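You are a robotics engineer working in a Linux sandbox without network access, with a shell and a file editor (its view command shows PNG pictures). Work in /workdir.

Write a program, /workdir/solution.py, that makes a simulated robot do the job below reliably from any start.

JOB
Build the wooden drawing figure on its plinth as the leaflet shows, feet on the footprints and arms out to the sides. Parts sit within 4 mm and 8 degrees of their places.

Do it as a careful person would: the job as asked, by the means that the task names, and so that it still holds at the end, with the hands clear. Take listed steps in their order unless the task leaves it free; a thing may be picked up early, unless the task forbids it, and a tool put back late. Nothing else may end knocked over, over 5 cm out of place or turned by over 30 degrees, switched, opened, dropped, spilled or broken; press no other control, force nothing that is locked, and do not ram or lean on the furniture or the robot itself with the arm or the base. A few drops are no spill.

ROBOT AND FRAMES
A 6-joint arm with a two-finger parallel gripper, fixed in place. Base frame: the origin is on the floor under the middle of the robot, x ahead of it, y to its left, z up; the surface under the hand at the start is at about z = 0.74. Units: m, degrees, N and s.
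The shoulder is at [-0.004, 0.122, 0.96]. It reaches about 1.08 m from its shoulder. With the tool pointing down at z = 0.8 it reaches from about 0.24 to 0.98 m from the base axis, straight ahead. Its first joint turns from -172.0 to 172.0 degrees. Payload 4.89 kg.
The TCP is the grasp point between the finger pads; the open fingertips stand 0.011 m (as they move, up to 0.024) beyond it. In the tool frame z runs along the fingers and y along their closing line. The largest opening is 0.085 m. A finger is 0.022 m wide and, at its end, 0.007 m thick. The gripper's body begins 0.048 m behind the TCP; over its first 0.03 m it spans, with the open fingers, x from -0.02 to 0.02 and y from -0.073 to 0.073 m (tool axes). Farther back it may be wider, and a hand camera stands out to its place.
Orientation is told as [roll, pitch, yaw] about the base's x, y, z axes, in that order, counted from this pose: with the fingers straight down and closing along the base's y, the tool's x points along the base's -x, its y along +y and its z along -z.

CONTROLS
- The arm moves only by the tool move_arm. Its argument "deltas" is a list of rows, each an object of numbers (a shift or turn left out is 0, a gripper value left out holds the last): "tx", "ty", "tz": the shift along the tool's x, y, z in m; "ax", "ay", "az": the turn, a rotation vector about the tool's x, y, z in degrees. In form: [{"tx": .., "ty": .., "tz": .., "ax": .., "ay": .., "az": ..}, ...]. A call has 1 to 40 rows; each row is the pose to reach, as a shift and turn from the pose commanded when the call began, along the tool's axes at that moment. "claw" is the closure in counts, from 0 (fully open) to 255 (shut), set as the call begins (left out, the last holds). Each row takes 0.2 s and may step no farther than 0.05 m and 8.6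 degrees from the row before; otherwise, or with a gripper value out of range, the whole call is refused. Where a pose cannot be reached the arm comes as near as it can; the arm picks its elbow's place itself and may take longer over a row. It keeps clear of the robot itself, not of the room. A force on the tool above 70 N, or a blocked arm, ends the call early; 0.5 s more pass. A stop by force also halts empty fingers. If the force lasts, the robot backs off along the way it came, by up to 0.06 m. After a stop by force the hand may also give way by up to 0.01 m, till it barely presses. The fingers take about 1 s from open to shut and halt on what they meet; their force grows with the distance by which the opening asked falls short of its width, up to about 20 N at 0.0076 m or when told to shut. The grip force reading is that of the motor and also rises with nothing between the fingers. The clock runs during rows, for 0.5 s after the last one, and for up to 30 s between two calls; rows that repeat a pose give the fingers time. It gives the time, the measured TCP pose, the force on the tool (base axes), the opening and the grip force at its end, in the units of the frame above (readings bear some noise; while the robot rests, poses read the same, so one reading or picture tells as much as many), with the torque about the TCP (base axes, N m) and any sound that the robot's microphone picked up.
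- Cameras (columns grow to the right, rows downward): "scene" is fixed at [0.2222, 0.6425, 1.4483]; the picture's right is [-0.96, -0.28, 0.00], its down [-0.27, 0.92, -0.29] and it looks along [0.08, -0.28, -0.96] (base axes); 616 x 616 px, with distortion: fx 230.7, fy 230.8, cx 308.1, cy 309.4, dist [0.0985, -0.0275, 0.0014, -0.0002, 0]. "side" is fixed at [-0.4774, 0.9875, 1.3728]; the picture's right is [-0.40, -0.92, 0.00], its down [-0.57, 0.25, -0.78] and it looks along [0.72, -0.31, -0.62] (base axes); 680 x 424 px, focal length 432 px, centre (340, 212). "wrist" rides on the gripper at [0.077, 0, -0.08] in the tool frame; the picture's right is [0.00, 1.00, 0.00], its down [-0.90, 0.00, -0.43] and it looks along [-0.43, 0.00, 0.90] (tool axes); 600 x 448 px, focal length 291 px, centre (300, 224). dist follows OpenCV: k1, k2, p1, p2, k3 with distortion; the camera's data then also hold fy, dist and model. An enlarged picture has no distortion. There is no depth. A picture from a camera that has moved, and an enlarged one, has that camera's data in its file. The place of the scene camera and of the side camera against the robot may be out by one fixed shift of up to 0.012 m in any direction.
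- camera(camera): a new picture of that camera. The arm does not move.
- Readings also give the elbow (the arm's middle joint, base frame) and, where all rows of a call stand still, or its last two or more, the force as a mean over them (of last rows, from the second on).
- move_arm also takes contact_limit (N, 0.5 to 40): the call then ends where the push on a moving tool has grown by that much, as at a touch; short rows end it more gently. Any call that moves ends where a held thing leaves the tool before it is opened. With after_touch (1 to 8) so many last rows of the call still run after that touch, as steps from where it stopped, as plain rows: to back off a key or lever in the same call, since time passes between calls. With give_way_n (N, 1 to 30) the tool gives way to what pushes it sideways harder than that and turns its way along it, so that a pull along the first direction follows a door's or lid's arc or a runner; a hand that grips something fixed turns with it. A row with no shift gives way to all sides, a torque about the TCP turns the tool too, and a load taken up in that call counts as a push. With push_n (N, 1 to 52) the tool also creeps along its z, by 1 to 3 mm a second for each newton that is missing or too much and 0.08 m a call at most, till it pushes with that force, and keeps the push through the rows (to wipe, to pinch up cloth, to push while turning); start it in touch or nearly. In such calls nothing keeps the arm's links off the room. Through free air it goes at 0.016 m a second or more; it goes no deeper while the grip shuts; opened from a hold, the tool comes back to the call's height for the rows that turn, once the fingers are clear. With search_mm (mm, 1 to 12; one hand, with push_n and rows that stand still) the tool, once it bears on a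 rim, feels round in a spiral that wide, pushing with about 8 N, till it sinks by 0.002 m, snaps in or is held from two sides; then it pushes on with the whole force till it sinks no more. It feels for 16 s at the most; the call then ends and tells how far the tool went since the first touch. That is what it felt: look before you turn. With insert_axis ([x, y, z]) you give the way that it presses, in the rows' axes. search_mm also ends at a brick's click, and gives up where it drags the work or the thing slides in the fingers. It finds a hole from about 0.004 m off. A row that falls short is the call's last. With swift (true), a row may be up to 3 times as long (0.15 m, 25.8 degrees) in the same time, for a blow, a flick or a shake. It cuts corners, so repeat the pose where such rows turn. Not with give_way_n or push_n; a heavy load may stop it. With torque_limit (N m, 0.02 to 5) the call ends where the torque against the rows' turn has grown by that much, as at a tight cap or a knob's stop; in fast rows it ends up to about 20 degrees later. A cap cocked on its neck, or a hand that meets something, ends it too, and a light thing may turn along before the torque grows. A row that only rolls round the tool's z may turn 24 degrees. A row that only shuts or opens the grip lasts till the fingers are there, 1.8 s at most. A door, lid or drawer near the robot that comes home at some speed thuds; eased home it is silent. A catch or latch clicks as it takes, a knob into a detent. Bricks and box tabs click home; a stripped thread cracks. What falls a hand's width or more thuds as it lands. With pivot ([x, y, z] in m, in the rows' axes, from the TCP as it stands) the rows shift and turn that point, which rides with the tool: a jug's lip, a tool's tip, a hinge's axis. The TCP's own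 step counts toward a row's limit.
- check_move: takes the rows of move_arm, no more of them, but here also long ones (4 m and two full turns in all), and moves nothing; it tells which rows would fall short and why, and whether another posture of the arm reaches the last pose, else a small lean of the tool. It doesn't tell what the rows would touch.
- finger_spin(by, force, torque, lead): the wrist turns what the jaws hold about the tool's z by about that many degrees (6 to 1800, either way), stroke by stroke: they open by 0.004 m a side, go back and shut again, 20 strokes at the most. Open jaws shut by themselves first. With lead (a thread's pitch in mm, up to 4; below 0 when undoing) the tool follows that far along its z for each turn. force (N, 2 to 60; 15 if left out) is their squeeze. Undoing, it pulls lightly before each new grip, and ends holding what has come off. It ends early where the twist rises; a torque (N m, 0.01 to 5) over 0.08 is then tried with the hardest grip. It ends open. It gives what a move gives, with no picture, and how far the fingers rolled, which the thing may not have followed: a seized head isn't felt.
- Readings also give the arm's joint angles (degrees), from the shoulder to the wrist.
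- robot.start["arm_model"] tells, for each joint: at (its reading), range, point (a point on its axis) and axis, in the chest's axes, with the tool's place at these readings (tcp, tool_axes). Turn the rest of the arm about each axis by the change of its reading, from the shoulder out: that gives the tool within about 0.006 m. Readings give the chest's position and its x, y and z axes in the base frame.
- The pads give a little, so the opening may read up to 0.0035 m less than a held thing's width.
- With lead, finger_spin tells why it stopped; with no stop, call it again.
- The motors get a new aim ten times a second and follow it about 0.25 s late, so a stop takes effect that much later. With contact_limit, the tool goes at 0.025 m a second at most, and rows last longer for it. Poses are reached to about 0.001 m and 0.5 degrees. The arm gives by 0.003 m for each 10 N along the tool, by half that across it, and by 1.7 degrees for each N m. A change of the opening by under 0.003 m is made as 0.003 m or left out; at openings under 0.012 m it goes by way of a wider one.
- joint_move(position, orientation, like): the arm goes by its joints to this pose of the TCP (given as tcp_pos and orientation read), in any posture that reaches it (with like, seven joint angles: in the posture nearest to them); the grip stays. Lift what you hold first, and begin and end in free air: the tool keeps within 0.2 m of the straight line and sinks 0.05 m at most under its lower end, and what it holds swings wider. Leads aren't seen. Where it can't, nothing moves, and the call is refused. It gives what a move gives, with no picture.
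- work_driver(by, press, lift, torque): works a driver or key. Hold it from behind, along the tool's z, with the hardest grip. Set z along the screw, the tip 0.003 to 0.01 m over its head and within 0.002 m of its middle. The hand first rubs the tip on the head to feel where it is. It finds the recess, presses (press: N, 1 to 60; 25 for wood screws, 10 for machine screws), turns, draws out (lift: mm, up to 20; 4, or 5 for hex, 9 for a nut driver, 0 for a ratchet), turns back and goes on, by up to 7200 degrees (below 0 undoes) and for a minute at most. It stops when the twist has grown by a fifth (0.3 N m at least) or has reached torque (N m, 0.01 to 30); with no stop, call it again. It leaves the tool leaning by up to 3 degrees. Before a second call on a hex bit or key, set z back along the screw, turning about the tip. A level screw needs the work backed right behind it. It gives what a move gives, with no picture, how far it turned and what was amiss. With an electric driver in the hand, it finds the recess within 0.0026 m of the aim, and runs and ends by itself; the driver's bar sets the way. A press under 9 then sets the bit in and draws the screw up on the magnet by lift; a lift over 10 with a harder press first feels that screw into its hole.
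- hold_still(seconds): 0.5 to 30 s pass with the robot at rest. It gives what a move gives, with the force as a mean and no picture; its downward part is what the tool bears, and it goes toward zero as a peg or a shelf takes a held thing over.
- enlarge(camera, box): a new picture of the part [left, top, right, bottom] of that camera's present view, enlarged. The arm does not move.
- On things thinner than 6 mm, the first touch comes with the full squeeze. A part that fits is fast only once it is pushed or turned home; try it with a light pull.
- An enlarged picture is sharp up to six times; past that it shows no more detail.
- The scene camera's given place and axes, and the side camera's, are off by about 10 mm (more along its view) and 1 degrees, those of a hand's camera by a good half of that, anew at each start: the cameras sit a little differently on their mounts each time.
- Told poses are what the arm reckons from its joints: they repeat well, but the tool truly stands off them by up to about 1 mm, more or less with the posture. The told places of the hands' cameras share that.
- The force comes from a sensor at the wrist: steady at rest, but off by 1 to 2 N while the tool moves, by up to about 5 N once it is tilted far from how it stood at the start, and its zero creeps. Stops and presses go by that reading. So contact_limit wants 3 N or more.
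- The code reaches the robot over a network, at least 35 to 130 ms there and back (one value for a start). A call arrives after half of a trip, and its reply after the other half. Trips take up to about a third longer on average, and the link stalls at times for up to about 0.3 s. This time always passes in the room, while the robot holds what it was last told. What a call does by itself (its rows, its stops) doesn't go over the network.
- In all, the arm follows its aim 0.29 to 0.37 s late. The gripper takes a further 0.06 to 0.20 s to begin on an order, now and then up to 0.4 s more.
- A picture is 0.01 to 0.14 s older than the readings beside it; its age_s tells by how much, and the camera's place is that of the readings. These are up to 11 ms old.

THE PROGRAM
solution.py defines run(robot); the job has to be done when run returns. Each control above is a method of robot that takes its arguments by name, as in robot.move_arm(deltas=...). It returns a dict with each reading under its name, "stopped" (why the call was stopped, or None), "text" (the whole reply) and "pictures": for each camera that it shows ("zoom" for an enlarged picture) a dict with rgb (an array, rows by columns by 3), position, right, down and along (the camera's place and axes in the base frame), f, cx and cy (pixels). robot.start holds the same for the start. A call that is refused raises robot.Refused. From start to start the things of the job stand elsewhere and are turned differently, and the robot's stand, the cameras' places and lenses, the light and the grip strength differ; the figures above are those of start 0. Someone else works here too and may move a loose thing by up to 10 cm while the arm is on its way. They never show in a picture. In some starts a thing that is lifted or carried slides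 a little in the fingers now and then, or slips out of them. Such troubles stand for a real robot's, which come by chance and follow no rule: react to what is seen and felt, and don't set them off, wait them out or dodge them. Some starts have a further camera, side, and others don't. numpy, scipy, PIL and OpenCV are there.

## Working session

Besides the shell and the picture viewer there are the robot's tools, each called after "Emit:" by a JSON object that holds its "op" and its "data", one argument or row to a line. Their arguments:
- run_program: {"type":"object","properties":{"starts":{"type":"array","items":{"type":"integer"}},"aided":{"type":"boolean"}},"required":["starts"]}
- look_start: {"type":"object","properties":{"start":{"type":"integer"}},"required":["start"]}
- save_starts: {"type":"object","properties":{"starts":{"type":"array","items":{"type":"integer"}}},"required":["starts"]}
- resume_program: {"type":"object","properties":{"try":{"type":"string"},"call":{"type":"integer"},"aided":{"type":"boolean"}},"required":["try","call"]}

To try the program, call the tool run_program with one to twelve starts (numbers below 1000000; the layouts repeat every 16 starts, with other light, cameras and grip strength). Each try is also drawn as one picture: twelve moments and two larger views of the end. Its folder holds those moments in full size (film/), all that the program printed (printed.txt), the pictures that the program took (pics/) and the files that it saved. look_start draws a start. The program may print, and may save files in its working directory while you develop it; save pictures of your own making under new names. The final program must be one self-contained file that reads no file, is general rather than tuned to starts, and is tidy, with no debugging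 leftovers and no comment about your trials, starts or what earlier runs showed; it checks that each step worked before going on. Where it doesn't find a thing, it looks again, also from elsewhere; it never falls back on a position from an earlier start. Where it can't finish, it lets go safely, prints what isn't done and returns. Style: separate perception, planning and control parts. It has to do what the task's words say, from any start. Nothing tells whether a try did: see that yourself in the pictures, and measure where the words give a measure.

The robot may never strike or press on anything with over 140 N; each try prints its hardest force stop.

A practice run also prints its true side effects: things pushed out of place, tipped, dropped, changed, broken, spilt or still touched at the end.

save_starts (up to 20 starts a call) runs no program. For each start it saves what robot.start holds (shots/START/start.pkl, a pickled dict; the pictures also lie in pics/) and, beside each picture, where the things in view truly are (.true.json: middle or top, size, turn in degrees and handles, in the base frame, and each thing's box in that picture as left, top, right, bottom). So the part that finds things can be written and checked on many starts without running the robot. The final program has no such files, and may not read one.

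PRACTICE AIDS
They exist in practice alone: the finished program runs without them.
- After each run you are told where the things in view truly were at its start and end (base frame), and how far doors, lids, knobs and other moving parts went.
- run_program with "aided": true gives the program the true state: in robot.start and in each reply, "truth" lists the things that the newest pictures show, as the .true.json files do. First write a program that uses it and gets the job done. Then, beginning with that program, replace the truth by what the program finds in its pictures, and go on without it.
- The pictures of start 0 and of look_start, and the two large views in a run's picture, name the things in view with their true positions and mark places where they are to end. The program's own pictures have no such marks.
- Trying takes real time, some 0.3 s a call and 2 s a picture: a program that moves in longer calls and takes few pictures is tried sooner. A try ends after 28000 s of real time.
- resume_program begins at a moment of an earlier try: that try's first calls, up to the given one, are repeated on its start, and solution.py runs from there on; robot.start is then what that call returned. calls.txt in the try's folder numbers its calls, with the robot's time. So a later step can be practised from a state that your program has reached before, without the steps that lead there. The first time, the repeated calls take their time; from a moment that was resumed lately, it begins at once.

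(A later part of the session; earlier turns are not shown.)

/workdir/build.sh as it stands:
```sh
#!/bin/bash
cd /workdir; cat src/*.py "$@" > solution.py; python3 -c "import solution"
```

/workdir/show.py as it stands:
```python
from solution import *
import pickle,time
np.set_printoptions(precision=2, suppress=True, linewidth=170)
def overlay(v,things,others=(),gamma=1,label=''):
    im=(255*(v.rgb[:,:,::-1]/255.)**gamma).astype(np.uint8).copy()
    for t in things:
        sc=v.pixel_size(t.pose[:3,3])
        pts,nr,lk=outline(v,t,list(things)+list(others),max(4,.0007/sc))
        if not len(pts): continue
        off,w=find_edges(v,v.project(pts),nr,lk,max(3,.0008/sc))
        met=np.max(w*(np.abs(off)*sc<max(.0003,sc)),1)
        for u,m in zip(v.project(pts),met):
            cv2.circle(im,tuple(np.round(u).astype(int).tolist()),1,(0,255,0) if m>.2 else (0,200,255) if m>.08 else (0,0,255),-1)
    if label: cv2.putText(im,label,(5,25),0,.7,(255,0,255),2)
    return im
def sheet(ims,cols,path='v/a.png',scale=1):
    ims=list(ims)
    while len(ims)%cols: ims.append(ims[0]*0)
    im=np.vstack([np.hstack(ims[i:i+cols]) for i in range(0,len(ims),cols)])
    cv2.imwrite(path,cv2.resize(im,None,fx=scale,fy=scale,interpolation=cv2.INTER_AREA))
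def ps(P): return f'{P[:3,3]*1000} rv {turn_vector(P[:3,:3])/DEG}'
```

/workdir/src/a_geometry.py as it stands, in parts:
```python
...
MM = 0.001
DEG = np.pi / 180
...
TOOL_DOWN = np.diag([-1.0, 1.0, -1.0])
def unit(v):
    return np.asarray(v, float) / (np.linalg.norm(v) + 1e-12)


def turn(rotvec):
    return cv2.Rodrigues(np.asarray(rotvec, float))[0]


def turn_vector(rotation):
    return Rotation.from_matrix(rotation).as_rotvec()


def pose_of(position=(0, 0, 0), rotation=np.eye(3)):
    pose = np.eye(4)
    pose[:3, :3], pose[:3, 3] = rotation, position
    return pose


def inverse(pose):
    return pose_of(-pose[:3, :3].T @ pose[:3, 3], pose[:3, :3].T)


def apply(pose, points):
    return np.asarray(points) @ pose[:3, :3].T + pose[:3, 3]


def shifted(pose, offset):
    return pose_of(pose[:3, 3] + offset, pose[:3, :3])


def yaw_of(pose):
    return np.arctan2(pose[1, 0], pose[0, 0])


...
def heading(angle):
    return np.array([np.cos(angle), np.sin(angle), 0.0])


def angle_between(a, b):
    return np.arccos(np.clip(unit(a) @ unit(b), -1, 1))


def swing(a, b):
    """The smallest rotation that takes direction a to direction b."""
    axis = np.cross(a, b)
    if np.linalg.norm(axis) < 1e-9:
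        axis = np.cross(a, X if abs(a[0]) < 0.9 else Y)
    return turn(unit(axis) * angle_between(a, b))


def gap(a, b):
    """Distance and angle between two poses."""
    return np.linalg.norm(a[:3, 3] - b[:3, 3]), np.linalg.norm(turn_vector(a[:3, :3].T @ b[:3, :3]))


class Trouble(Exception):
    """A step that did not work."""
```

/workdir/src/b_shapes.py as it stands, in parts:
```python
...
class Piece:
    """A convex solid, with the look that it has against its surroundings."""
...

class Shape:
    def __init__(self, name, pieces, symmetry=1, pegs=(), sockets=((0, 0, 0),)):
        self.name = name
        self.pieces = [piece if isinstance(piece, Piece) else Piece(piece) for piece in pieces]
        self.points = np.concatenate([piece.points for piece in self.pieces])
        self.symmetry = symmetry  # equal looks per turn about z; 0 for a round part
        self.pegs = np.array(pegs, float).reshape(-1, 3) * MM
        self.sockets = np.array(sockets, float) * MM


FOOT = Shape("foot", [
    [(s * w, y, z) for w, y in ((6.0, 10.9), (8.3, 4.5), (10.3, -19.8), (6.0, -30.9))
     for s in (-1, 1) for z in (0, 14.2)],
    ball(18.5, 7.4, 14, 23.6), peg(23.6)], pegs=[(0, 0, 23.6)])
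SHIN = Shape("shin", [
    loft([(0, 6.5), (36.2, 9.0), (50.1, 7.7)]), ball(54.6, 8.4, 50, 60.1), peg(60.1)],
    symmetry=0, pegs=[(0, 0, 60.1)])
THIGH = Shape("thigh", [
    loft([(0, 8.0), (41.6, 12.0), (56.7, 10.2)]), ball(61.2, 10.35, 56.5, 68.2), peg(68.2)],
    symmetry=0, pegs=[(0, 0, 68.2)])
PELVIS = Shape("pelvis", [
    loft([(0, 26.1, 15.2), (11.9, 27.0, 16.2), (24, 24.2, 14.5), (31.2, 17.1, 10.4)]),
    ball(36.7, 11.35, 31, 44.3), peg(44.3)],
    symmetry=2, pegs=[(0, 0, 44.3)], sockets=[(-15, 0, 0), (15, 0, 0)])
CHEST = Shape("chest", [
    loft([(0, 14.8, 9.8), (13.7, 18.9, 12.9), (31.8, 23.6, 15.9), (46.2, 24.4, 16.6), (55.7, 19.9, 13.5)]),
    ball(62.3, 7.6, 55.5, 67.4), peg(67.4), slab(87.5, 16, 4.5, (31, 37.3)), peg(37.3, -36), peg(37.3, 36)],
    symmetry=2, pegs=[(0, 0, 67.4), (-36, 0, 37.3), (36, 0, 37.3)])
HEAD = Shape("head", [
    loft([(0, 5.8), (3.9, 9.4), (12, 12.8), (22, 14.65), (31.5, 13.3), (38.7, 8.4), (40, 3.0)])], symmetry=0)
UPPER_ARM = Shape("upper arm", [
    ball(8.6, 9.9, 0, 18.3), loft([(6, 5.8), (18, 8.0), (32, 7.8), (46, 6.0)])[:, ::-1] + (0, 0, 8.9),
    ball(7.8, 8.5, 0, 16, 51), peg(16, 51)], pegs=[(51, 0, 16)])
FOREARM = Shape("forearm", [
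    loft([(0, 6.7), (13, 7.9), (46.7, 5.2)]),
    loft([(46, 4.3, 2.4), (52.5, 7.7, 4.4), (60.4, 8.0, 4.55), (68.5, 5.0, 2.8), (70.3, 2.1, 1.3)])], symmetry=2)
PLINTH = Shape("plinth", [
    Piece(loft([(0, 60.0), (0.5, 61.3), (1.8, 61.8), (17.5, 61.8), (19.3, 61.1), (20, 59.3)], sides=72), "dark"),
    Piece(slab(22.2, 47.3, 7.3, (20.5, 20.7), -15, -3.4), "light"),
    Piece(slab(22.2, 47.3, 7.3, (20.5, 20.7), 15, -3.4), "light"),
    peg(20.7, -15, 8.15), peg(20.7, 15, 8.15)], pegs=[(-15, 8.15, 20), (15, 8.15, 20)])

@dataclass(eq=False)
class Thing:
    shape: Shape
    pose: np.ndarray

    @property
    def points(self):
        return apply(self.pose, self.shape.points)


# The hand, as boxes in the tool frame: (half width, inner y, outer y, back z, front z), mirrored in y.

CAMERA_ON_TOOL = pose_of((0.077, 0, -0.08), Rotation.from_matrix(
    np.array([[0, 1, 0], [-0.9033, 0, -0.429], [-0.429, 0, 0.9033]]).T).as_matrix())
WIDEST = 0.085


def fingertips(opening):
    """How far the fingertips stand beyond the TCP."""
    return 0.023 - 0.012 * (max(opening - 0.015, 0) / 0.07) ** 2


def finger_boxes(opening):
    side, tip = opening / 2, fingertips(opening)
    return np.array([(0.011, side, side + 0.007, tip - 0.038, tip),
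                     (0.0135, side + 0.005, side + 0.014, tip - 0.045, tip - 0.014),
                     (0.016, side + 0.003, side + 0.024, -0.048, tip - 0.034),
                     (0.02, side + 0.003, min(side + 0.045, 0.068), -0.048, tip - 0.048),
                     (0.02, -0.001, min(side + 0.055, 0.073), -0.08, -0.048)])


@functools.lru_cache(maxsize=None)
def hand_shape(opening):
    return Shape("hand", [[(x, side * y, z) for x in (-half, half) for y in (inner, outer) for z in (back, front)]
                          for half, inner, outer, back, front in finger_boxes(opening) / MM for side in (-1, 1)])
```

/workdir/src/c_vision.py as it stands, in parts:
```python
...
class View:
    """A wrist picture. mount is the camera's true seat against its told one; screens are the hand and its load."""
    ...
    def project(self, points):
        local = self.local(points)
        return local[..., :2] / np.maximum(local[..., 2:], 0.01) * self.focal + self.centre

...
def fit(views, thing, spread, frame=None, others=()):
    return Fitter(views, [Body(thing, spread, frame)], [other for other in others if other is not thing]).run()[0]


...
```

View /workdir/v/a.png

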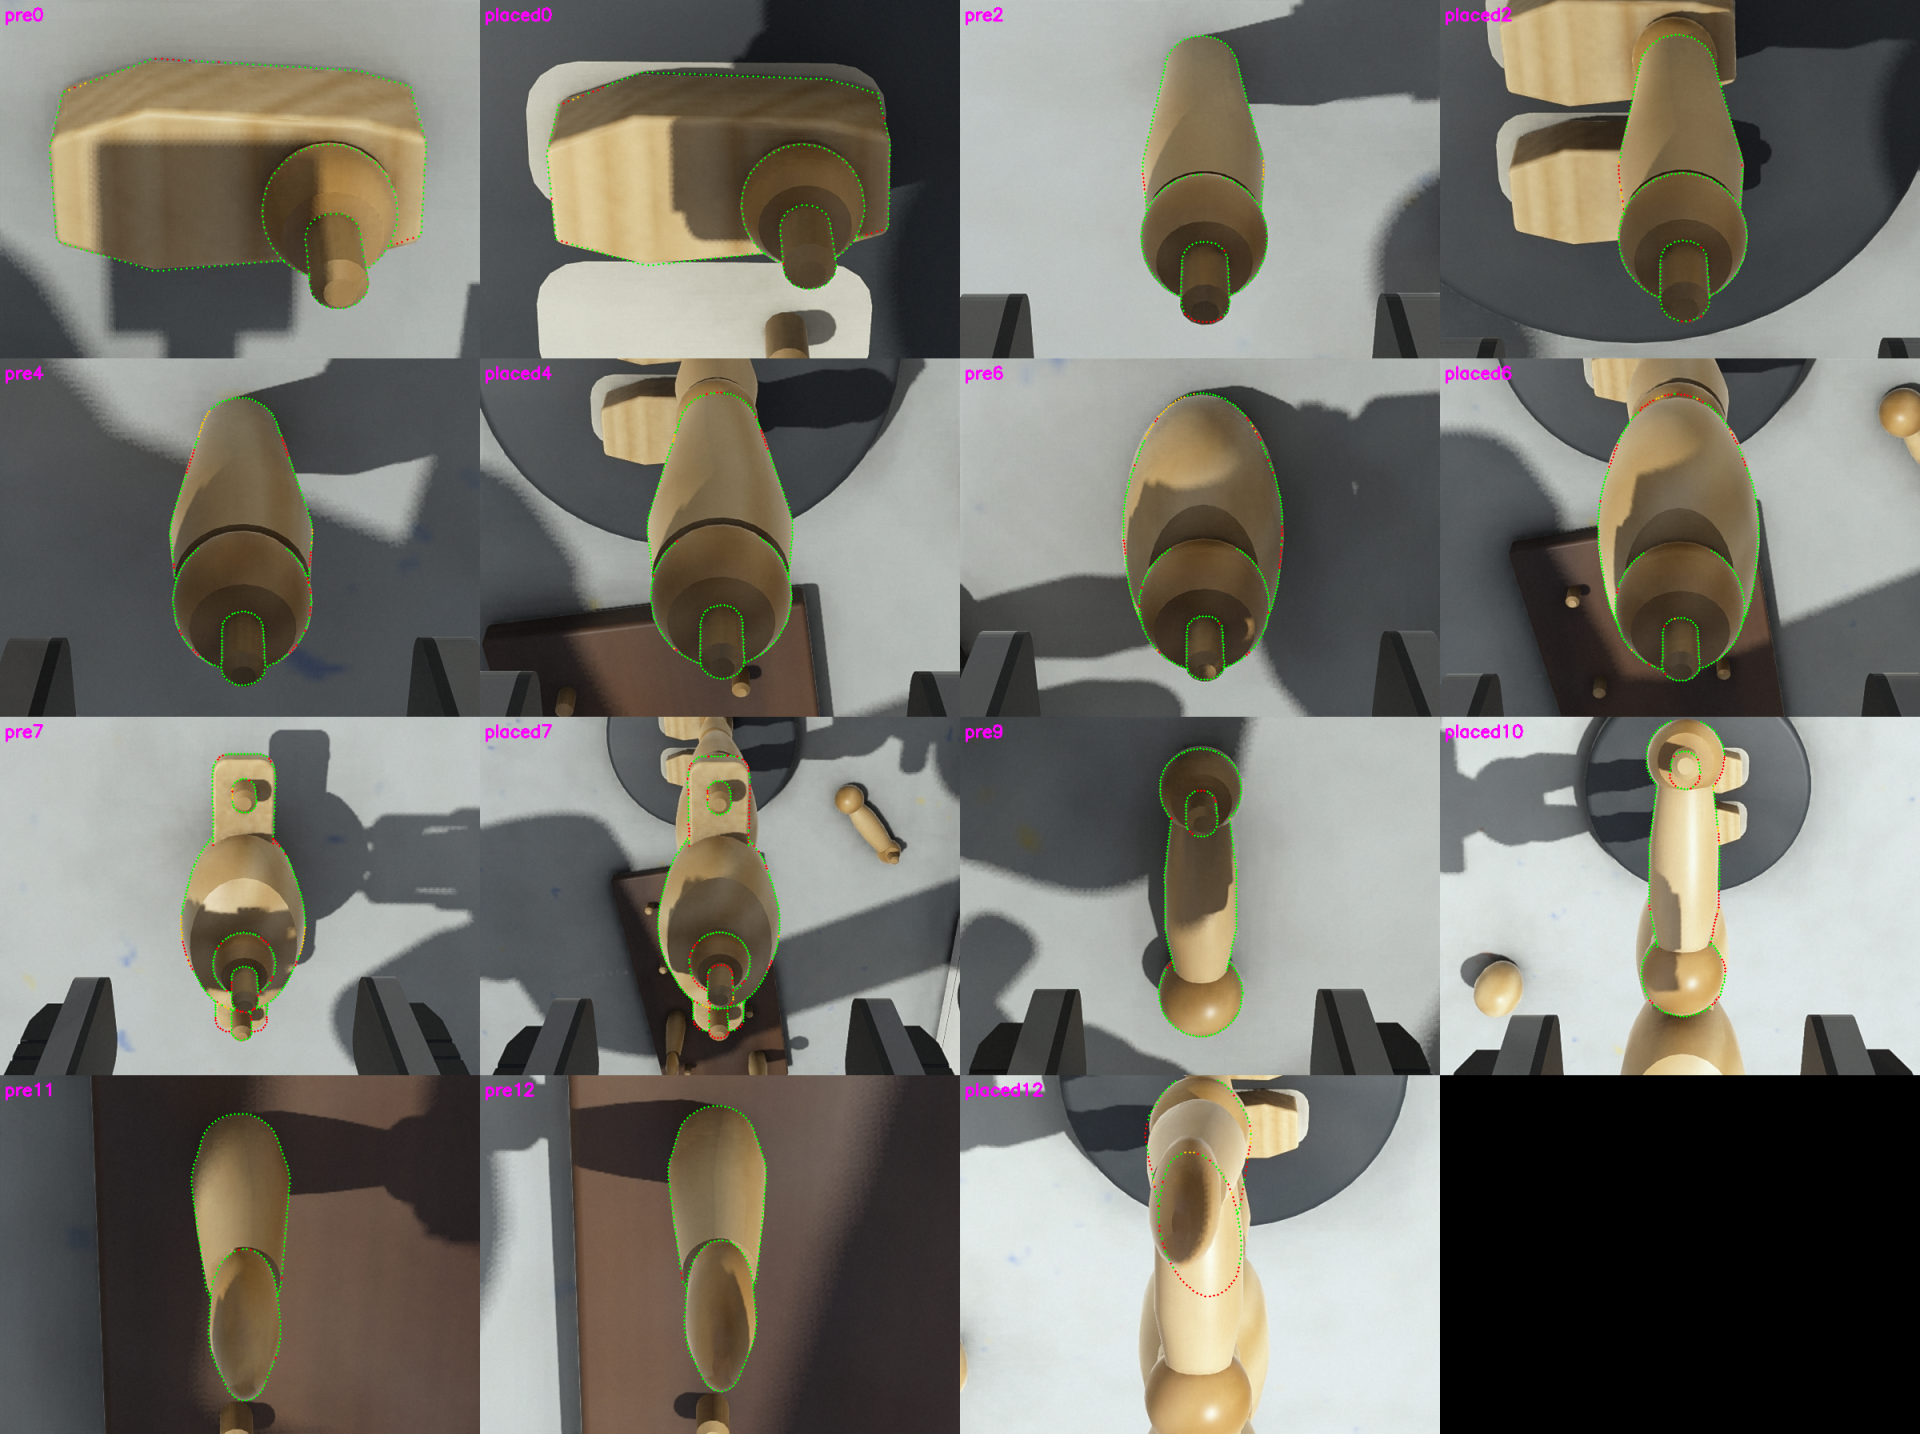

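```bash
cd /workdir
python - <<'E'
s=open('src/b_shapes.py').read()
a=s.index('class Shape:'); b=s.index('FOOT = Shape')
s=s[:a]+'''class Shape:
    def __init__(self, name, pieces, symmetry=1, pegs=()):
        self.name = name
        self.pieces = [piece if isinstance(piece, Piece) else Piece(piece) for piece in pieces]
        self.points = np.concatenate([piece.points for piece in self.pieces])
        self.symmetry = symmetry  # equal looks per turn about z; 0 for a round part
        self.pegs = np.array(pegs, float).reshape(-1, 3) * MM

    @functools.lru_cache(maxsize=None)
    def skin(self, spacing):
        """Points all over the surface."""
        faces = np.concatenate([piece.faces for piece in self.pieces])
        count = int(np.linalg.norm(faces - np.roll(faces, 1, 1), axis=2).max() / spacing) + 2
        shares = np.array([(i, j, count - i - j) for i in range(count + 1) for j in range(count + 1 - i)]) / count
        points = (shares @ faces).reshape(-1, 3)
        cells = np.round(points / spacing).astype(np.int64) @ (1, 1 << 12, 1 << 24)
        return points[np.unique(cells, return_index=True)[1]]


'''+s[b:]
s=s.replace(", sockets=[(-15, 0, 0), (15, 0, 0)])",")")
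s=s.replace('''# The hand, as boxes''','''@dataclass(eq=False)
class Step:
    """A place in the figure: a part that goes down onto pegs (step, number of its peg)."""
    name: str
    shape: Shape
    pegs: list = field(default_factory=list)
    yaw: float = 0.0
    thing: Thing = None

    @property
    def parents(self):
        return [parent for parent, _ in self.pegs]

    def drawn(self, plinth):
        """The part's pose as the leaflet draws it."""
        if not self.pegs:
            return plinth
        seats = [apply(parent.drawn(plinth), parent.shape.pegs[number]) for parent, number in self.pegs]
        return pose_of(np.mean(seats, 0), turn(Z * (yaw_of(plinth) + self.yaw)))

    def seat(self, plinth):
        """The part's pose on the pegs as they stand now."""
        seats = [apply(parent.thing.pose, parent.shape.pegs[number]) for parent, number in self.pegs]
        up = np.mean([parent.thing.pose[:3, 2] for parent in self.parents], 0)
        yaw = yaw_of(plinth) + self.yaw if len(seats) == 1 else np.arctan2(*(seats[1] - seats[0])[1::-1])
        return pose_of(np.mean(seats, 0), swing(Z, up) @ turn(Z * yaw))


def leaflet_steps():
    sides = ("right", "left")
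    plinth = Step("plinth", PLINTH)
    feet = [Step(f"{side} foot", FOOT, [(plinth, k)]) for k, side in enumerate(sides)]
    shins = [Step(f"{side} shin", SHIN, [(foot, 0)]) for foot, side in zip(feet, sides)]
    thighs = [Step(f"{side} thigh", THIGH, [(shin, 0)]) for shin, side in zip(shins, sides)]
    pelvis = Step("pelvis", PELVIS, [(thigh, 0) for thigh in thighs])
    chest = Step("chest", CHEST, [(pelvis, 0)])
    head = Step("head", HEAD, [(chest, 0)])
    arms = [Step(f"{side} upper arm", UPPER_ARM, [(chest, k + 1)], np.pi * (1 - k)) for k, side in enumerate(sides)]
    forearms = [Step(f"{side} forearm", FOREARM, [(arm, 0)]) for arm, side in zip(arms, sides)]
    return [plinth, *feet, *shins, *thighs, pelvis, chest, head, *arms, *forearms]


# The hand, as boxes''')
open('src/b_shapes.py','w').write(s)
E
cat > src/e_kinematics.py <<'E'
# ======================================================================================
# Planning, part 1: what the arm reaches, the room that it takes up, and its ways
# ======================================================================================

class Kinematics:
    """The arm in its elbow-up posture, with lengths from the robot's own model."""

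    def __init__(self, start):
        model = start["arm_model"]
        chest = pose_of(start["chest position"], np.array(start["chest axes"]).T)
        points = apply(chest, np.array(model["point"]))
        tcp = apply(chest, np.array(model["tcp"]))
        tool_z = chest[:3, :3] @ model["tool_axes"][2]
        lateral = chest[:3, :3] @ model["axis"][1]
        self.base = points[0]
        self.offsets = (points[[1, 3, 5]] - self.base) @ lateral
        flat = points - np.outer((points - self.base) @ lateral, lateral)
        self.upper, self.fore = np.linalg.norm(flat[3] - flat[1]), np.linalg.norm(flat[4] - flat[3])
        self.hand = (tcp - points[5]) @ tool_z
        self.wrist = np.linalg.norm(tcp - self.hand * tool_z - points[5])
        limits = np.array(model["range"])[[0, 1, 3, 4, 5, 6]] + np.outer([5, 5, 12, 8, 30, 8], (1, -1))
        limits[4, 0] = 30
        self.limits = np.radians(limits)

    def solve(self, tool):
        """Joint angles for a tool pose, or None if there are none."""
        z = tool[:3, 2]
        out = tool[:3, 3] - self.hand * z - self.base
        radius = np.hypot(out[0], out[1])
        if radius < self.offsets[2] + 0.05:
            return None
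        pan = np.arctan2(out[1], out[0]) - np.arcsin(self.offsets[2] / radius)
        radial, lateral = heading(pan), heading(pan + np.pi / 2)
        rise = np.arctan2(z @ radial, -z[2])
        axis = np.cos(rise) * radial + np.sin(rise) * Z
        r, h = out @ radial - self.wrist * np.cos(rise), out[2] - self.wrist * np.sin(rise)
        bend = (r * r + h * h - self.upper ** 2 - self.fore ** 2) / (2 * self.upper * self.fore)
        if abs(bend) > 1:
            return None
        bend = np.arccos(bend)
        lift = np.arctan2(r, h) - np.arctan2(self.fore * np.sin(bend), self.upper + self.fore * np.cos(bend))
        return np.array([pan, lift, bend, lift + bend + rise, np.arccos(z @ lateral),
                         np.arctan2(tool[:3, 1] @ axis, -tool[:3, 0] @ axis)])

    def reaches(self, tool):
        joints = self.solve(tool)
        return joints is not None and np.all((joints > self.limits[:, 0]) & (joints < self.limits[:, 1]))

    def forward(self, joints):
        """The tool's pose, and the links as capsules (end, end, radius)."""
        pan, lift, bend, pitch, lean, roll = joints
        radial, lateral = heading(pan), heading(pan + np.pi / 2)
        rise = pitch - lift - bend
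        axis, down = np.cos(rise) * radial + np.sin(rise) * Z, np.sin(rise) * radial - np.cos(rise) * Z
        z = np.cos(lean) * lateral + np.sin(lean) * down
        other = np.cos(lean) * down - np.sin(lean) * lateral
        x, y = -np.cos(roll) * axis + np.sin(roll) * other, np.sin(roll) * axis + np.cos(roll) * other
        elbow = self.base + self.upper * (np.sin(lift) * radial + np.cos(lift) * Z)
        inner = elbow + self.fore * (np.sin(lift + bend) * radial + np.cos(lift + bend) * Z) + self.offsets[1] * lateral
        wrist = inner + (self.offsets[2] - self.offsets[1]) * lateral
        crossing = wrist + self.wrist * axis
        tool = pose_of(crossing + self.hand * z, np.c_[x, y, z])
        return tool, [(self.base + self.offsets[0] * lateral, elbow + self.offsets[0] * lateral, 0.065),
                      (elbow + self.offsets[1] * lateral, inner, 0.055),
                      (inner - 0.025 * lateral, wrist + 0.01 * lateral, 0.048),
                      (wrist - 0.025 * axis, crossing, 0.048),
                      (crossing - 0.025 * z, tool[:3, 3] - 0.12 * z, 0.044),
                      (*apply(tool, [(0.082, -0.012, -0.09), (0.082, 0.012, -0.09)]), 0.028),
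                      (*apply(tool, [(0.03, 0, -0.11), (0.075, 0, -0.105)]), 0.022)]

    def nearest_reached(self, tool):
        """The pose drawn back toward the robot until it is in reach."""
        inward = unit((self.base - tool[:3, 3]) * (1, 1, 0))
        return next((pose for pose in (shifted(tool, inward * k * 0.02) for k in range(16)) if self.reaches(pose)), None)


class Space:
    """The table and what stands on it, as points that the arm has to keep clear of."""
    ROOMY = 0.025
    TIGHT = 0.003
    LINK_MARGIN = 0.008

    def __init__(self, kinematics, table, fixed, things):
        self.kinematics, self.table = kinematics, table
        self.points = np.concatenate([fixed] + [apply(thing.pose, thing.shape.skin(4 * MM)) for thing in things])
        self.points = self.points[np.argsort(-self.points[:, 2])]
        self.depths = -self.points[:, 2]

    def above(self, height):
        return self.points[:np.searchsorted(self.depths, -height)]

    def posture_clearance(self, joints, opening, load=None):
        """The least distance from the arm, the hand and its load to anything, up to a little more than ROOMY."""
        tool, links = self.kinematics.forward(joints)
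        least = 1.5 * self.ROOMY
        for start, end, radius in links:
            bottom = min(start[2], end[2]) - radius - self.LINK_MARGIN
            least = min(least, bottom - self.table)
            out, along = self.above(bottom - least) - start, end - start
            if len(out):
                out -= np.clip(out @ along / (along @ along), 0, 1)[:, None] * along
                least = min(least, np.sqrt(np.einsum("ij,ij->i", out, out).min()) - radius - self.LINK_MARGIN)
        bottom = np.min(hand_shape(round(opening, 3)).points @ tool[2, :3]) + tool[2, 3]
        least = min(least, bottom - self.table + MM, box_clearance(apply(inverse(tool), self.above(bottom - least)),
                                                                   finger_boxes(opening)))
        if load is not None:
            pose, corners = tool @ load.pose, load.shape.points
            bottom = np.min(corners @ pose[2, :3]) + pose[2, 3]
            local = apply(inverse(pose), self.above(bottom - least))
            outside = np.maximum(corners.min(0) - local, local - corners.max(0)).max(1)
            least = min(least, bottom - self.table, outside.min(initial=1.0))
        return least

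    def clearance(self, tool, opening, load=None):
        if not self.kinematics.reaches(tool):
            return -1.0
        return self.posture_clearance(self.kinematics.solve(tool), opening, load)

    def stretch(self, start, end):
        """Postures about a centimetre apart on the way between two tool poses."""
        first, last = self.kinematics.solve(start), self.kinematics.solve(end)
        count = int(np.abs(last - first) @ (90, 90, 60, 36, 36, 34) * 0.6 + np.abs(last[5] - first[5]) * 14) + 2
        return np.linspace(first, last, count + 1)[1:]

    def route(self, start, goal, opening, load=None):
        """Tool poses along the lowest way that keeps clear of everything."""
        if self.kinematics.solve(start) is None or not self.kinematics.reaches(goal):
            raise Trouble("out of reach")
        ends = min(self.posture_clearance(self.kinematics.solve(pose), opening, load) for pose in (start, goal))
        best, best_score = None, -np.inf
        for vias in self.detours(start, goal):
            stops, postures, score = [start, *vias, goal], [], 1.0
            for index in range(len(stops) - 1):
                stretch = self.stretch(stops[index], stops[index + 1])
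                sideways = np.linalg.norm((stops[index] - stops[index + 1])[:2, 3]) + 0.1 * gap(*stops[index:index + 2])[1]
                wanted = np.clip(0.15 * sideways, 2 * self.TIGHT, self.ROOMY)
                if index in (0, len(stops) - 2) and sideways < 0.12:
                    wanted = min(wanted, ends - MM)
                for joints in stretch:
                    least = self.posture_clearance(joints, opening, load)
                    if least < wanted:
                        score = min(score, least / max(wanted, MM) if least > min(self.TIGHT, ends - MM) else -np.inf)
                    if score <= best_score:
                        break
                postures += list(stretch)
                if score <= best_score:
                    break
            if score > best_score:
                best, best_score = postures, score
            if best_score >= 1:
                break
        if best is None:
            raise Trouble("no clear way")
        return [self.kinematics.forward(joints)[0] for joints in best[:-1]] + [goal]

    def detours(self, start, goal):
        yield []
        for height in min(start[2, 3], goal[2, 3]) + np.array([0.03, 0.06, 0.1, 0.15, 0.2, 0.26, 0.32, 0.4]):
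            raised = [self.kinematics.nearest_reached(shifted(pose, Z * max(height - pose[2, 3], 0)))
                      for pose in (start, goal)]
            if raised[0] is None or raised[1] is None:
                continue
            yield raised
            middle = self.kinematics.forward(np.mean([self.kinematics.solve(pose) for pose in raised], 0))[0]
            for pull in (0.12, 0.24):
                drawn_in = shifted(middle, unit((self.kinematics.base - middle[:3, 3]) * (1, 1, 0)) * pull)
                if self.kinematics.reaches(drawn_in):
                    yield [raised[0], drawn_in, raised[1]]


def box_clearance(local, boxes):
    """The least distance from points in the tool frame to the hand's boxes."""
    local = np.c_[np.abs(local[:, :2]), local[:, 2]]
    x, y, z = local[(local[:, 0] < 0.06) & (local[:, 1] < 0.115)].T[:, :, None]
    half, inner, outer, back, front = boxes.T
    return np.max([x - half, inner - y, y - outer, back - z, z - front], 0).min(initial=1.0)


E
cat > src/f_grasps.py <<'E'
# ======================================================================================
# Planning, part 2: grasps, and moves from one pose of a part to another
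# ======================================================================================

@dataclass
class Grip:
    """Where pads can pinch a part (mm): round a point, along an axis or, without one, any way across z."""
    point: tuple
    width: float
    axis: np.ndarray = None
    depth: float = 4.0  # how far the fingertips should pass the point
    exact: bool = False  # whether it holds the part truly enough to set it on a peg


GRIPS = {
    FOOT: [Grip((0, -10, 11), 41.8, Y, 8, True), Grip((0, -19.8, 11), 20.6, X, 8), Grip((0, 0, 29.5), 5.9)],
    SHIN: [Grip((0, 0, 36.2), 18.0, None, 7, True)],
    THIGH: [Grip((0, 0, 41.6), 24.0, None, 9, True)],
    PELVIS: [Grip((0, 0, 11.9), 32.4, Y, 8, True), Grip((0, 0, 11.9), 54.0, X, 8), Grip((0, 0, 36.7), 22.7)],
    CHEST: [Grip((0, 0, 46.2), 33.2, Y, 18, True), Grip((0, 0, 62.3), 15.2), Grip((0, 0, 24), 44.0, X)],
    HEAD: [Grip((0, 0, 22), 29.3, None, 10, True)],
    UPPER_ARM: [Grip((25, 0, 8.9), 16.0, Y, 6.3, True), Grip((24.8, 0, 8.3), 69.4, X, 5.5), Grip((0, 0, 8.6), 19.8)],
    FOREARM: [Grip((0, 0, 56.5), 9.0, Y, 8, True), Grip((0, 0, 13), 15.8, None, 7), Grip((0, 0, 56.5), 15.8, X, 8)],
}
LEANS = np.array([0, 10, -10, 20, -20, 30, -30, 38, -38, 45, -45, 52, -52, 58, -58]) * DEG
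STAND_OFF = 0.05
LIFT = 0.03


@dataclass(eq=False)
class Grasp:
    tool: np.ndarray  # in the part's frame
    width: float
    cost: float

    @property
    def opening(self):
        return min(self.width + 0.013, WIDEST)


@dataclass
class Move:
    thing: Thing
    grasp: Grasp
    goal: np.ndarray
    cost: float


def backed_off(tool, distance=STAND_OFF):
    return tool @ pose_of((0, 0, -distance))


def closing_lines(grip, down):
    """The grip's closing lines that lie about level, in the part's frame."""
    if grip.axis is not None:
        return [grip.axis, -grip.axis] if abs(grip.axis @ down) < 0.45 else []
    if abs(down[2]) > 0.95:
        return [heading(angle) for angle in np.arange(0, 360, 15) * DEG]
    return [unit(np.cross(Z, down)), unit(np.cross(down, Z))]


def fits_hand(shape, grasp):
    """Whether the pads meet the part at the grip, and nothing else of the hand meets it."""
    local = apply(inverse(grasp.tool), shape.skin(1.5 * MM))
    between = (np.abs(local[:, 0]) < 0.012) & (local[:, 2] < fingertips(grasp.width) + MM)
    return (np.abs(local[between, 1]).max() < grasp.width / 2 + 0.7 * MM
            and box_clearance(local, finger_boxes(grasp.width)[1:]) > 2 * MM)


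def grasps_of(thing, floor, exact):
    """Ways to hold a thing that keep the fingertips above the floor that it stands on."""
    down = -thing.pose[2, :3]
    for grip in GRIPS[thing.shape]:
        if exact and not grip.exact:
            continue
        width = grip.width * MM
        corners = hand_shape(round(width, 3)).points
        for y, lean in itertools.product(closing_lines(grip, down), LEANS[:7] if exact else LEANS):
            z = turn(y * lean) @ unit(down - (down @ y) * y)
            axes = np.c_[np.cross(y, z), y, z]
            for depth, aside in ((grip.depth, 0), (5, 0), (4.5, 4), (4, 7)):
                tcp = np.array(grip.point) * MM + axes @ (np.sign(lean) * aside * MM, 0, depth * MM - fingertips(width))
                grasp = Grasp(pose_of(tcp, axes), width,
                              abs(lean) / (20 * DEG) + 0.1 * aside + 0.5 * (depth < grip.depth) + (not grip.exact))
                if apply(thing.pose @ grasp.tool, corners)[:, 2].min() > floor + 2.2 * MM and fits_hand(thing.shape, grasp):
                    yield grasp
                    break


def working_cost(space, tool, grasp):
    """How awkward it is to come to this tool pose along the fingers and to leave it upward; inf if impossible."""
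    poses = (tool, backed_off(tool), shifted(tool, Z * LIFT), backed_off(tool, STAND_OFF / 2))
    if not all(space.kinematics.reaches(pose) for pose in poses):
        return np.inf
    cost = angle_between(tool[:3, 2], -Z) / (40 * DEG)
    for pose in poses:
        least = space.clearance(pose, grasp.opening)
        if least < space.TIGHT:
            return np.inf
        cost += 0.4 * max(1 - least / 0.012, 0)
    joints = space.kinematics.solve(poses[1])
    return cost + 2 * max(1 - joints[2] / (35 * DEG), 0) + 2 * max(abs(joints[5]) / (150 * DEG) - 1, 0)


def picks_of(space, thing, exact):
    floor = max(space.table, thing.points[:, 2].min())
    costs = [(grasp.cost + working_cost(space, thing.pose @ grasp.tool, grasp), grasp)
             for grasp in grasps_of(thing, floor, exact)]
    return sorted((pick for pick in costs if pick[0] < np.inf), key=lambda pick: pick[0])


def alike(shape, pose):
    """The poses in which a part looks the same."""
    count = shape.symmetry or 24
    return [pose @ pose_of(rotation=turn(Z * 2 * np.pi * k / count)) for k in range(count)]


def best_move(space, thing, picks, goals, extra=lambda goal, tool: 0.0):
    """The cheapest way to take the thing to one of the goals in one grasp, or None."""
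    best = Move(thing, None, None, np.inf)
    for pick_cost, grasp in picks:
        for goal in goals:
            tool = goal @ grasp.tool
            cost = pick_cost + extra(goal, tool)
            if cost < best.cost and tool[2, 2] < -0.45:
                cost += working_cost(space, tool, grasp)
                if cost < best.cost:
                    best = Move(thing, grasp, goal, cost)
    return best if best.grasp else None


def fitting_move(space, thing, seat, plinth):
    """The best way to take an upright part straight to its seat, with the camera on the figure's near side."""
    if thing.pose[2, 2] < 0.98:
        return None
    outward = np.sign((seat[:3, 3] - plinth[:3, 3]) @ plinth[:3, 0] // 0.005 * 2 + 1) * plinth[:3, 0]
    sided = abs((seat[:3, 3] - plinth[:3, 3]) @ plinth[:3, 0]) > 0.008

    def extra(goal, tool):
        facing = tool[:3, 0] @ outward
        return 0.4 * (1 - (facing if sided else abs(facing)))

    return best_move(space, thing, picks_of(space, thing, True), alike(thing.shape, seat), extra)


def viewpoints(space, hover, opening, load=None, count=2):
    """Tool poses round a hovering one from which the camera sees what is under the hand from different sides."""
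    chosen = []
    for side in (1, -1, 0)[:count]:
        offsets = [(x, side * y, z) for z in (0, -0.02, -0.045) for x, y in
                   ((-0.045, 0.04), (-0.02, 0.045), (0, 0.045), (-0.06, 0.015), (0, 0.025), (0.02, 0.03), (0, 0))]
        poses = (hover @ pose_of(offset) for offset in offsets)
        chosen += itertools.islice((pose for pose in poses if space.clearance(pose, opening, load) > 0.01
                                    and all(gap(pose, other)[0] > 0.03 for other in chosen)), 1)
    return chosen if len(chosen) > 1 else chosen + [hover]


E
cat > src/g_arm.py <<'E'
# ======================================================================================
# Control, part 1: the arm, the fingers and the wrist camera
# ======================================================================================

class Arm:
    def __init__(self, robot):
        self.robot, self.reading = robot, robot.start
        self.lens = robot.start["pictures"]["wrist"]
        self.mount, self.white = np.eye(4), np.zeros(3)
        self.load = None  # the held thing, in the tool frame
        self.grasp = None

    @property
    def pose(self):
        rotation = Rotation.from_euler("xyz", self.reading["orientation"], degrees=True).as_matrix()
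        return pose_of(self.reading["tcp_pos"], rotation @ TOOL_DOWN)

    @property
    def opening(self):
        return max(self.reading["opening"], 0.0)

    @property
    def force(self):
        return np.array(self.reading.get("mean force", self.reading["contact_force"]))

    def send(self, poses, rest, **options):
        """One call through the poses, reckoned from where the tool is; tells whether it ran to its end."""
        back, rows = inverse(self.pose), []
        for pose in poses:
            step = back @ pose
            values = np.r_[step[:3, 3], turn_vector(step[:3, :3]) / DEG]
            rows.append(dict(zip(("tx", "ty", "tz", "ax", "ay", "az"), map(float, values))))
        try:
            self.reading = self.robot.move_arm(deltas=rows + rows[-1:] * rest, **options)
        except self.robot.Refused as refusal:
            raise Trouble(f"a move was refused: {refusal}")
        return not self.reading["stopped"]

    def follow(self, way, rest=2, **options):
        """Runs along a finely drawn way in as few rows as the robot takes."""
        poses, last = [], self.pose
        for pose, following in zip(way, way[1:]):
            distance, angle = gap(last, following)
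            if distance > min(0.02 + 0.01 * len(poses), 0.042) or angle > 7.6 * DEG:
                poses.append(pose)
                last = pose
        poses.append(way[-1])
        while poses:
            some, poses = poses[:36], poses[36:]
            if not self.send(some, 0 if poses else rest, **options) or gap(self.pose, some[-1])[0] > 0.015:
                raise Trouble(f"the arm was stopped on its way ({self.reading['stopped']})")

    def slide(self, goal, stride=0.02, rest=2, **options):
        """A straight move; tells whether it ran to its end."""
        start = self.pose
        distance, angle = gap(start, goal)
        count = int(np.clip(max(distance / stride, angle / (5 * DEG)), 0, 35)) + 1
        spin = turn_vector(goal[:3, :3] @ start[:3, :3].T)
        return self.send([pose_of(start[:3, 3] + share * (goal - start)[:3, 3], turn(share * spin) @ start[:3, :3])
                          for share in np.arange(1, count + 1) / count], rest, **options)

    @staticmethod
    def claw_for(opening):
        return int(np.clip(round((0.0853 - opening) / 0.000334), 0, 255))

    def set_fingers(self, opening):
        self.send([self.pose], 4, claw=self.claw_for(opening))

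    def look(self, points=None, margin=1.15):
        """A picture from the wrist, enlarged round the points if there are any."""
        tool = self.pose
        screens = [Thing(hand_shape(round(self.opening, 3)), tool)]
        if self.load is not None:
            screens.append(Thing(self.load.shape, tool @ self.load.pose))
        if points is None:
            picture = self.robot.camera(camera="wrist")["pictures"]["wrist"]
        else:
            whole = View(self.lens, tool, self.mount)
            pixels = np.clip(whole.project(points) + 0.5, 0, whole.size)
            low, high = pixels.min(0), pixels.max(0)
            half = np.clip(np.max((high - low + 12) / whole.size) * margin, 0.2, 0.999) * whole.size / 2
            middle = np.clip((low + high) / 2, half + 0.01, whole.size - half - 0.01)
            box = [float(value) for value in np.r_[middle - half, middle + half]]
            picture = self.robot.enlarge(camera="wrist", box=box)["pictures"]["zoom"]
        view = View(picture, tool, self.mount, screens)
        view.white = self.white
        return view


E
./build.sh; cat > t2.py <<'E'
from show import *
import json,glob
def truth_pose(t):
    off={'wooden foot':(0,.01,0),'wooden upper arm':(-.025,0,0)}.get(t['name'],0)
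    return pose_of(t['centre'][:2]+[t['foot_top_z'][0]],turn(Z*t['yaw']*DEG))@pose_of(off)
SH={s.name:s for s in GRIPS}
def load(s):
    st=pickle.load(open(f'shots/{s}/start.pkl','rb')); T={}
    for f in sorted(glob.glob(f'shots/{s}/pics/*.true.json')):
        j=json.load(open(f)); j=j if isinstance(j,list) else j.get('things',j)
        for t in j: T[(t['name'],tuple(t['centre']))]=t
    return st,list(T.values())
if __name__=='__main__':
    st,T=load(0); K=Kinematics(st); rng=np.random.default_rng(0)
    for k in range(3):
        P=pose_of(rng.normal(size=3)*.1+(.3,.5,.9),turn(rng.normal(size=3)*.3)@turn(Z*k)@TOOL_DOWN); q=K.solve(P); print(q/DEG,gap(K.forward(q)[0],P))
    print([t for t in T if 'wooden' not in t['name']])
E
python t2.py
```

```text
Traceback (most recent call last):
  File "/workdir/t2.py", line 16, in <module>
    P=pose_of(rng.normal(size=3)*.1+(.3,.5,.9),turn(rng.normal(size=3)*.3)@turn(Z*k)@TOOL_DOWN); q=K.solve(P); print(q/DEG,gap(K.forward(q)[0],P))
                                                                                                                           ~~~^^^^^^^^^^^^^^^^^^^
  File "/workdir/solution.py", line 79, in gap
    return np.linalg.norm(a[:3, 3] - b[:3, 3]), np.linalg.norm(turn_vector(a[:3, :3].T @ b[:3, :3]))
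                                                               ~~~~~~~~~~~^^^^^^^^^^^^^^^^^^^^^^^^^
  File "/workdir/solution.py", line 32, in turn_vector
    return Rotation.from_matrix(rotation).as_rotvec()
           ~~~~~~~~~~~~~~~~~~~~^^^^^^^^^^
  File "scipy/spatial/transform/_rotation.pyx", line 1143, in scipy.spatial.transform._rotation.Rotation.from_matrix
ValueError: Non-positive determinant (left-handed or null coordinate frame) in rotation matrix 0: [[ 0.02 -1.    0.  ]
 [-1.   -0.02 -0.  ]
 [-0.   -0.    1.  ]].
```

```bash
cd /workdir; sed -i 's/x, y = -np.cos(roll) \* axis + np.sin(roll) \* other, np.sin(roll) \* axis + np.cos(roll) \* other/x, y = -np.cos(roll) * axis - np.sin(roll) * other, np.sin(roll) * axis - np.cos(roll) * other/' src/e_kinematics.py; ./build.sh; python t2.py
```

```text
[ 50.96   8.63 110.42 126.59  95.6   44.36] (np.float64(2.0770370905276122e-16), np.float64(1.1537653020574175e-16))
[ 54.32  45.48  73.02 106.67 111.31  -1.47] (np.float64(2.5438405243138006e-16), np.float64(2.4468919659988627e-16))
[ 78.55  25.74 117.72 132.3  101.08 -29.48] (np.float64(1.8041124150158794e-16), np.float64(7.310001522696735e-17))
[{'name': 'peg board', 'centre': [0.294, 0.57, 0.751], 'size': [0.21, 0.11, 0.022], 'yaw': -40.0, 'tilt': 0, 'foot_top_z': [0.74, 0.762], 'box': [407, 0, 600, 155]}]
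```

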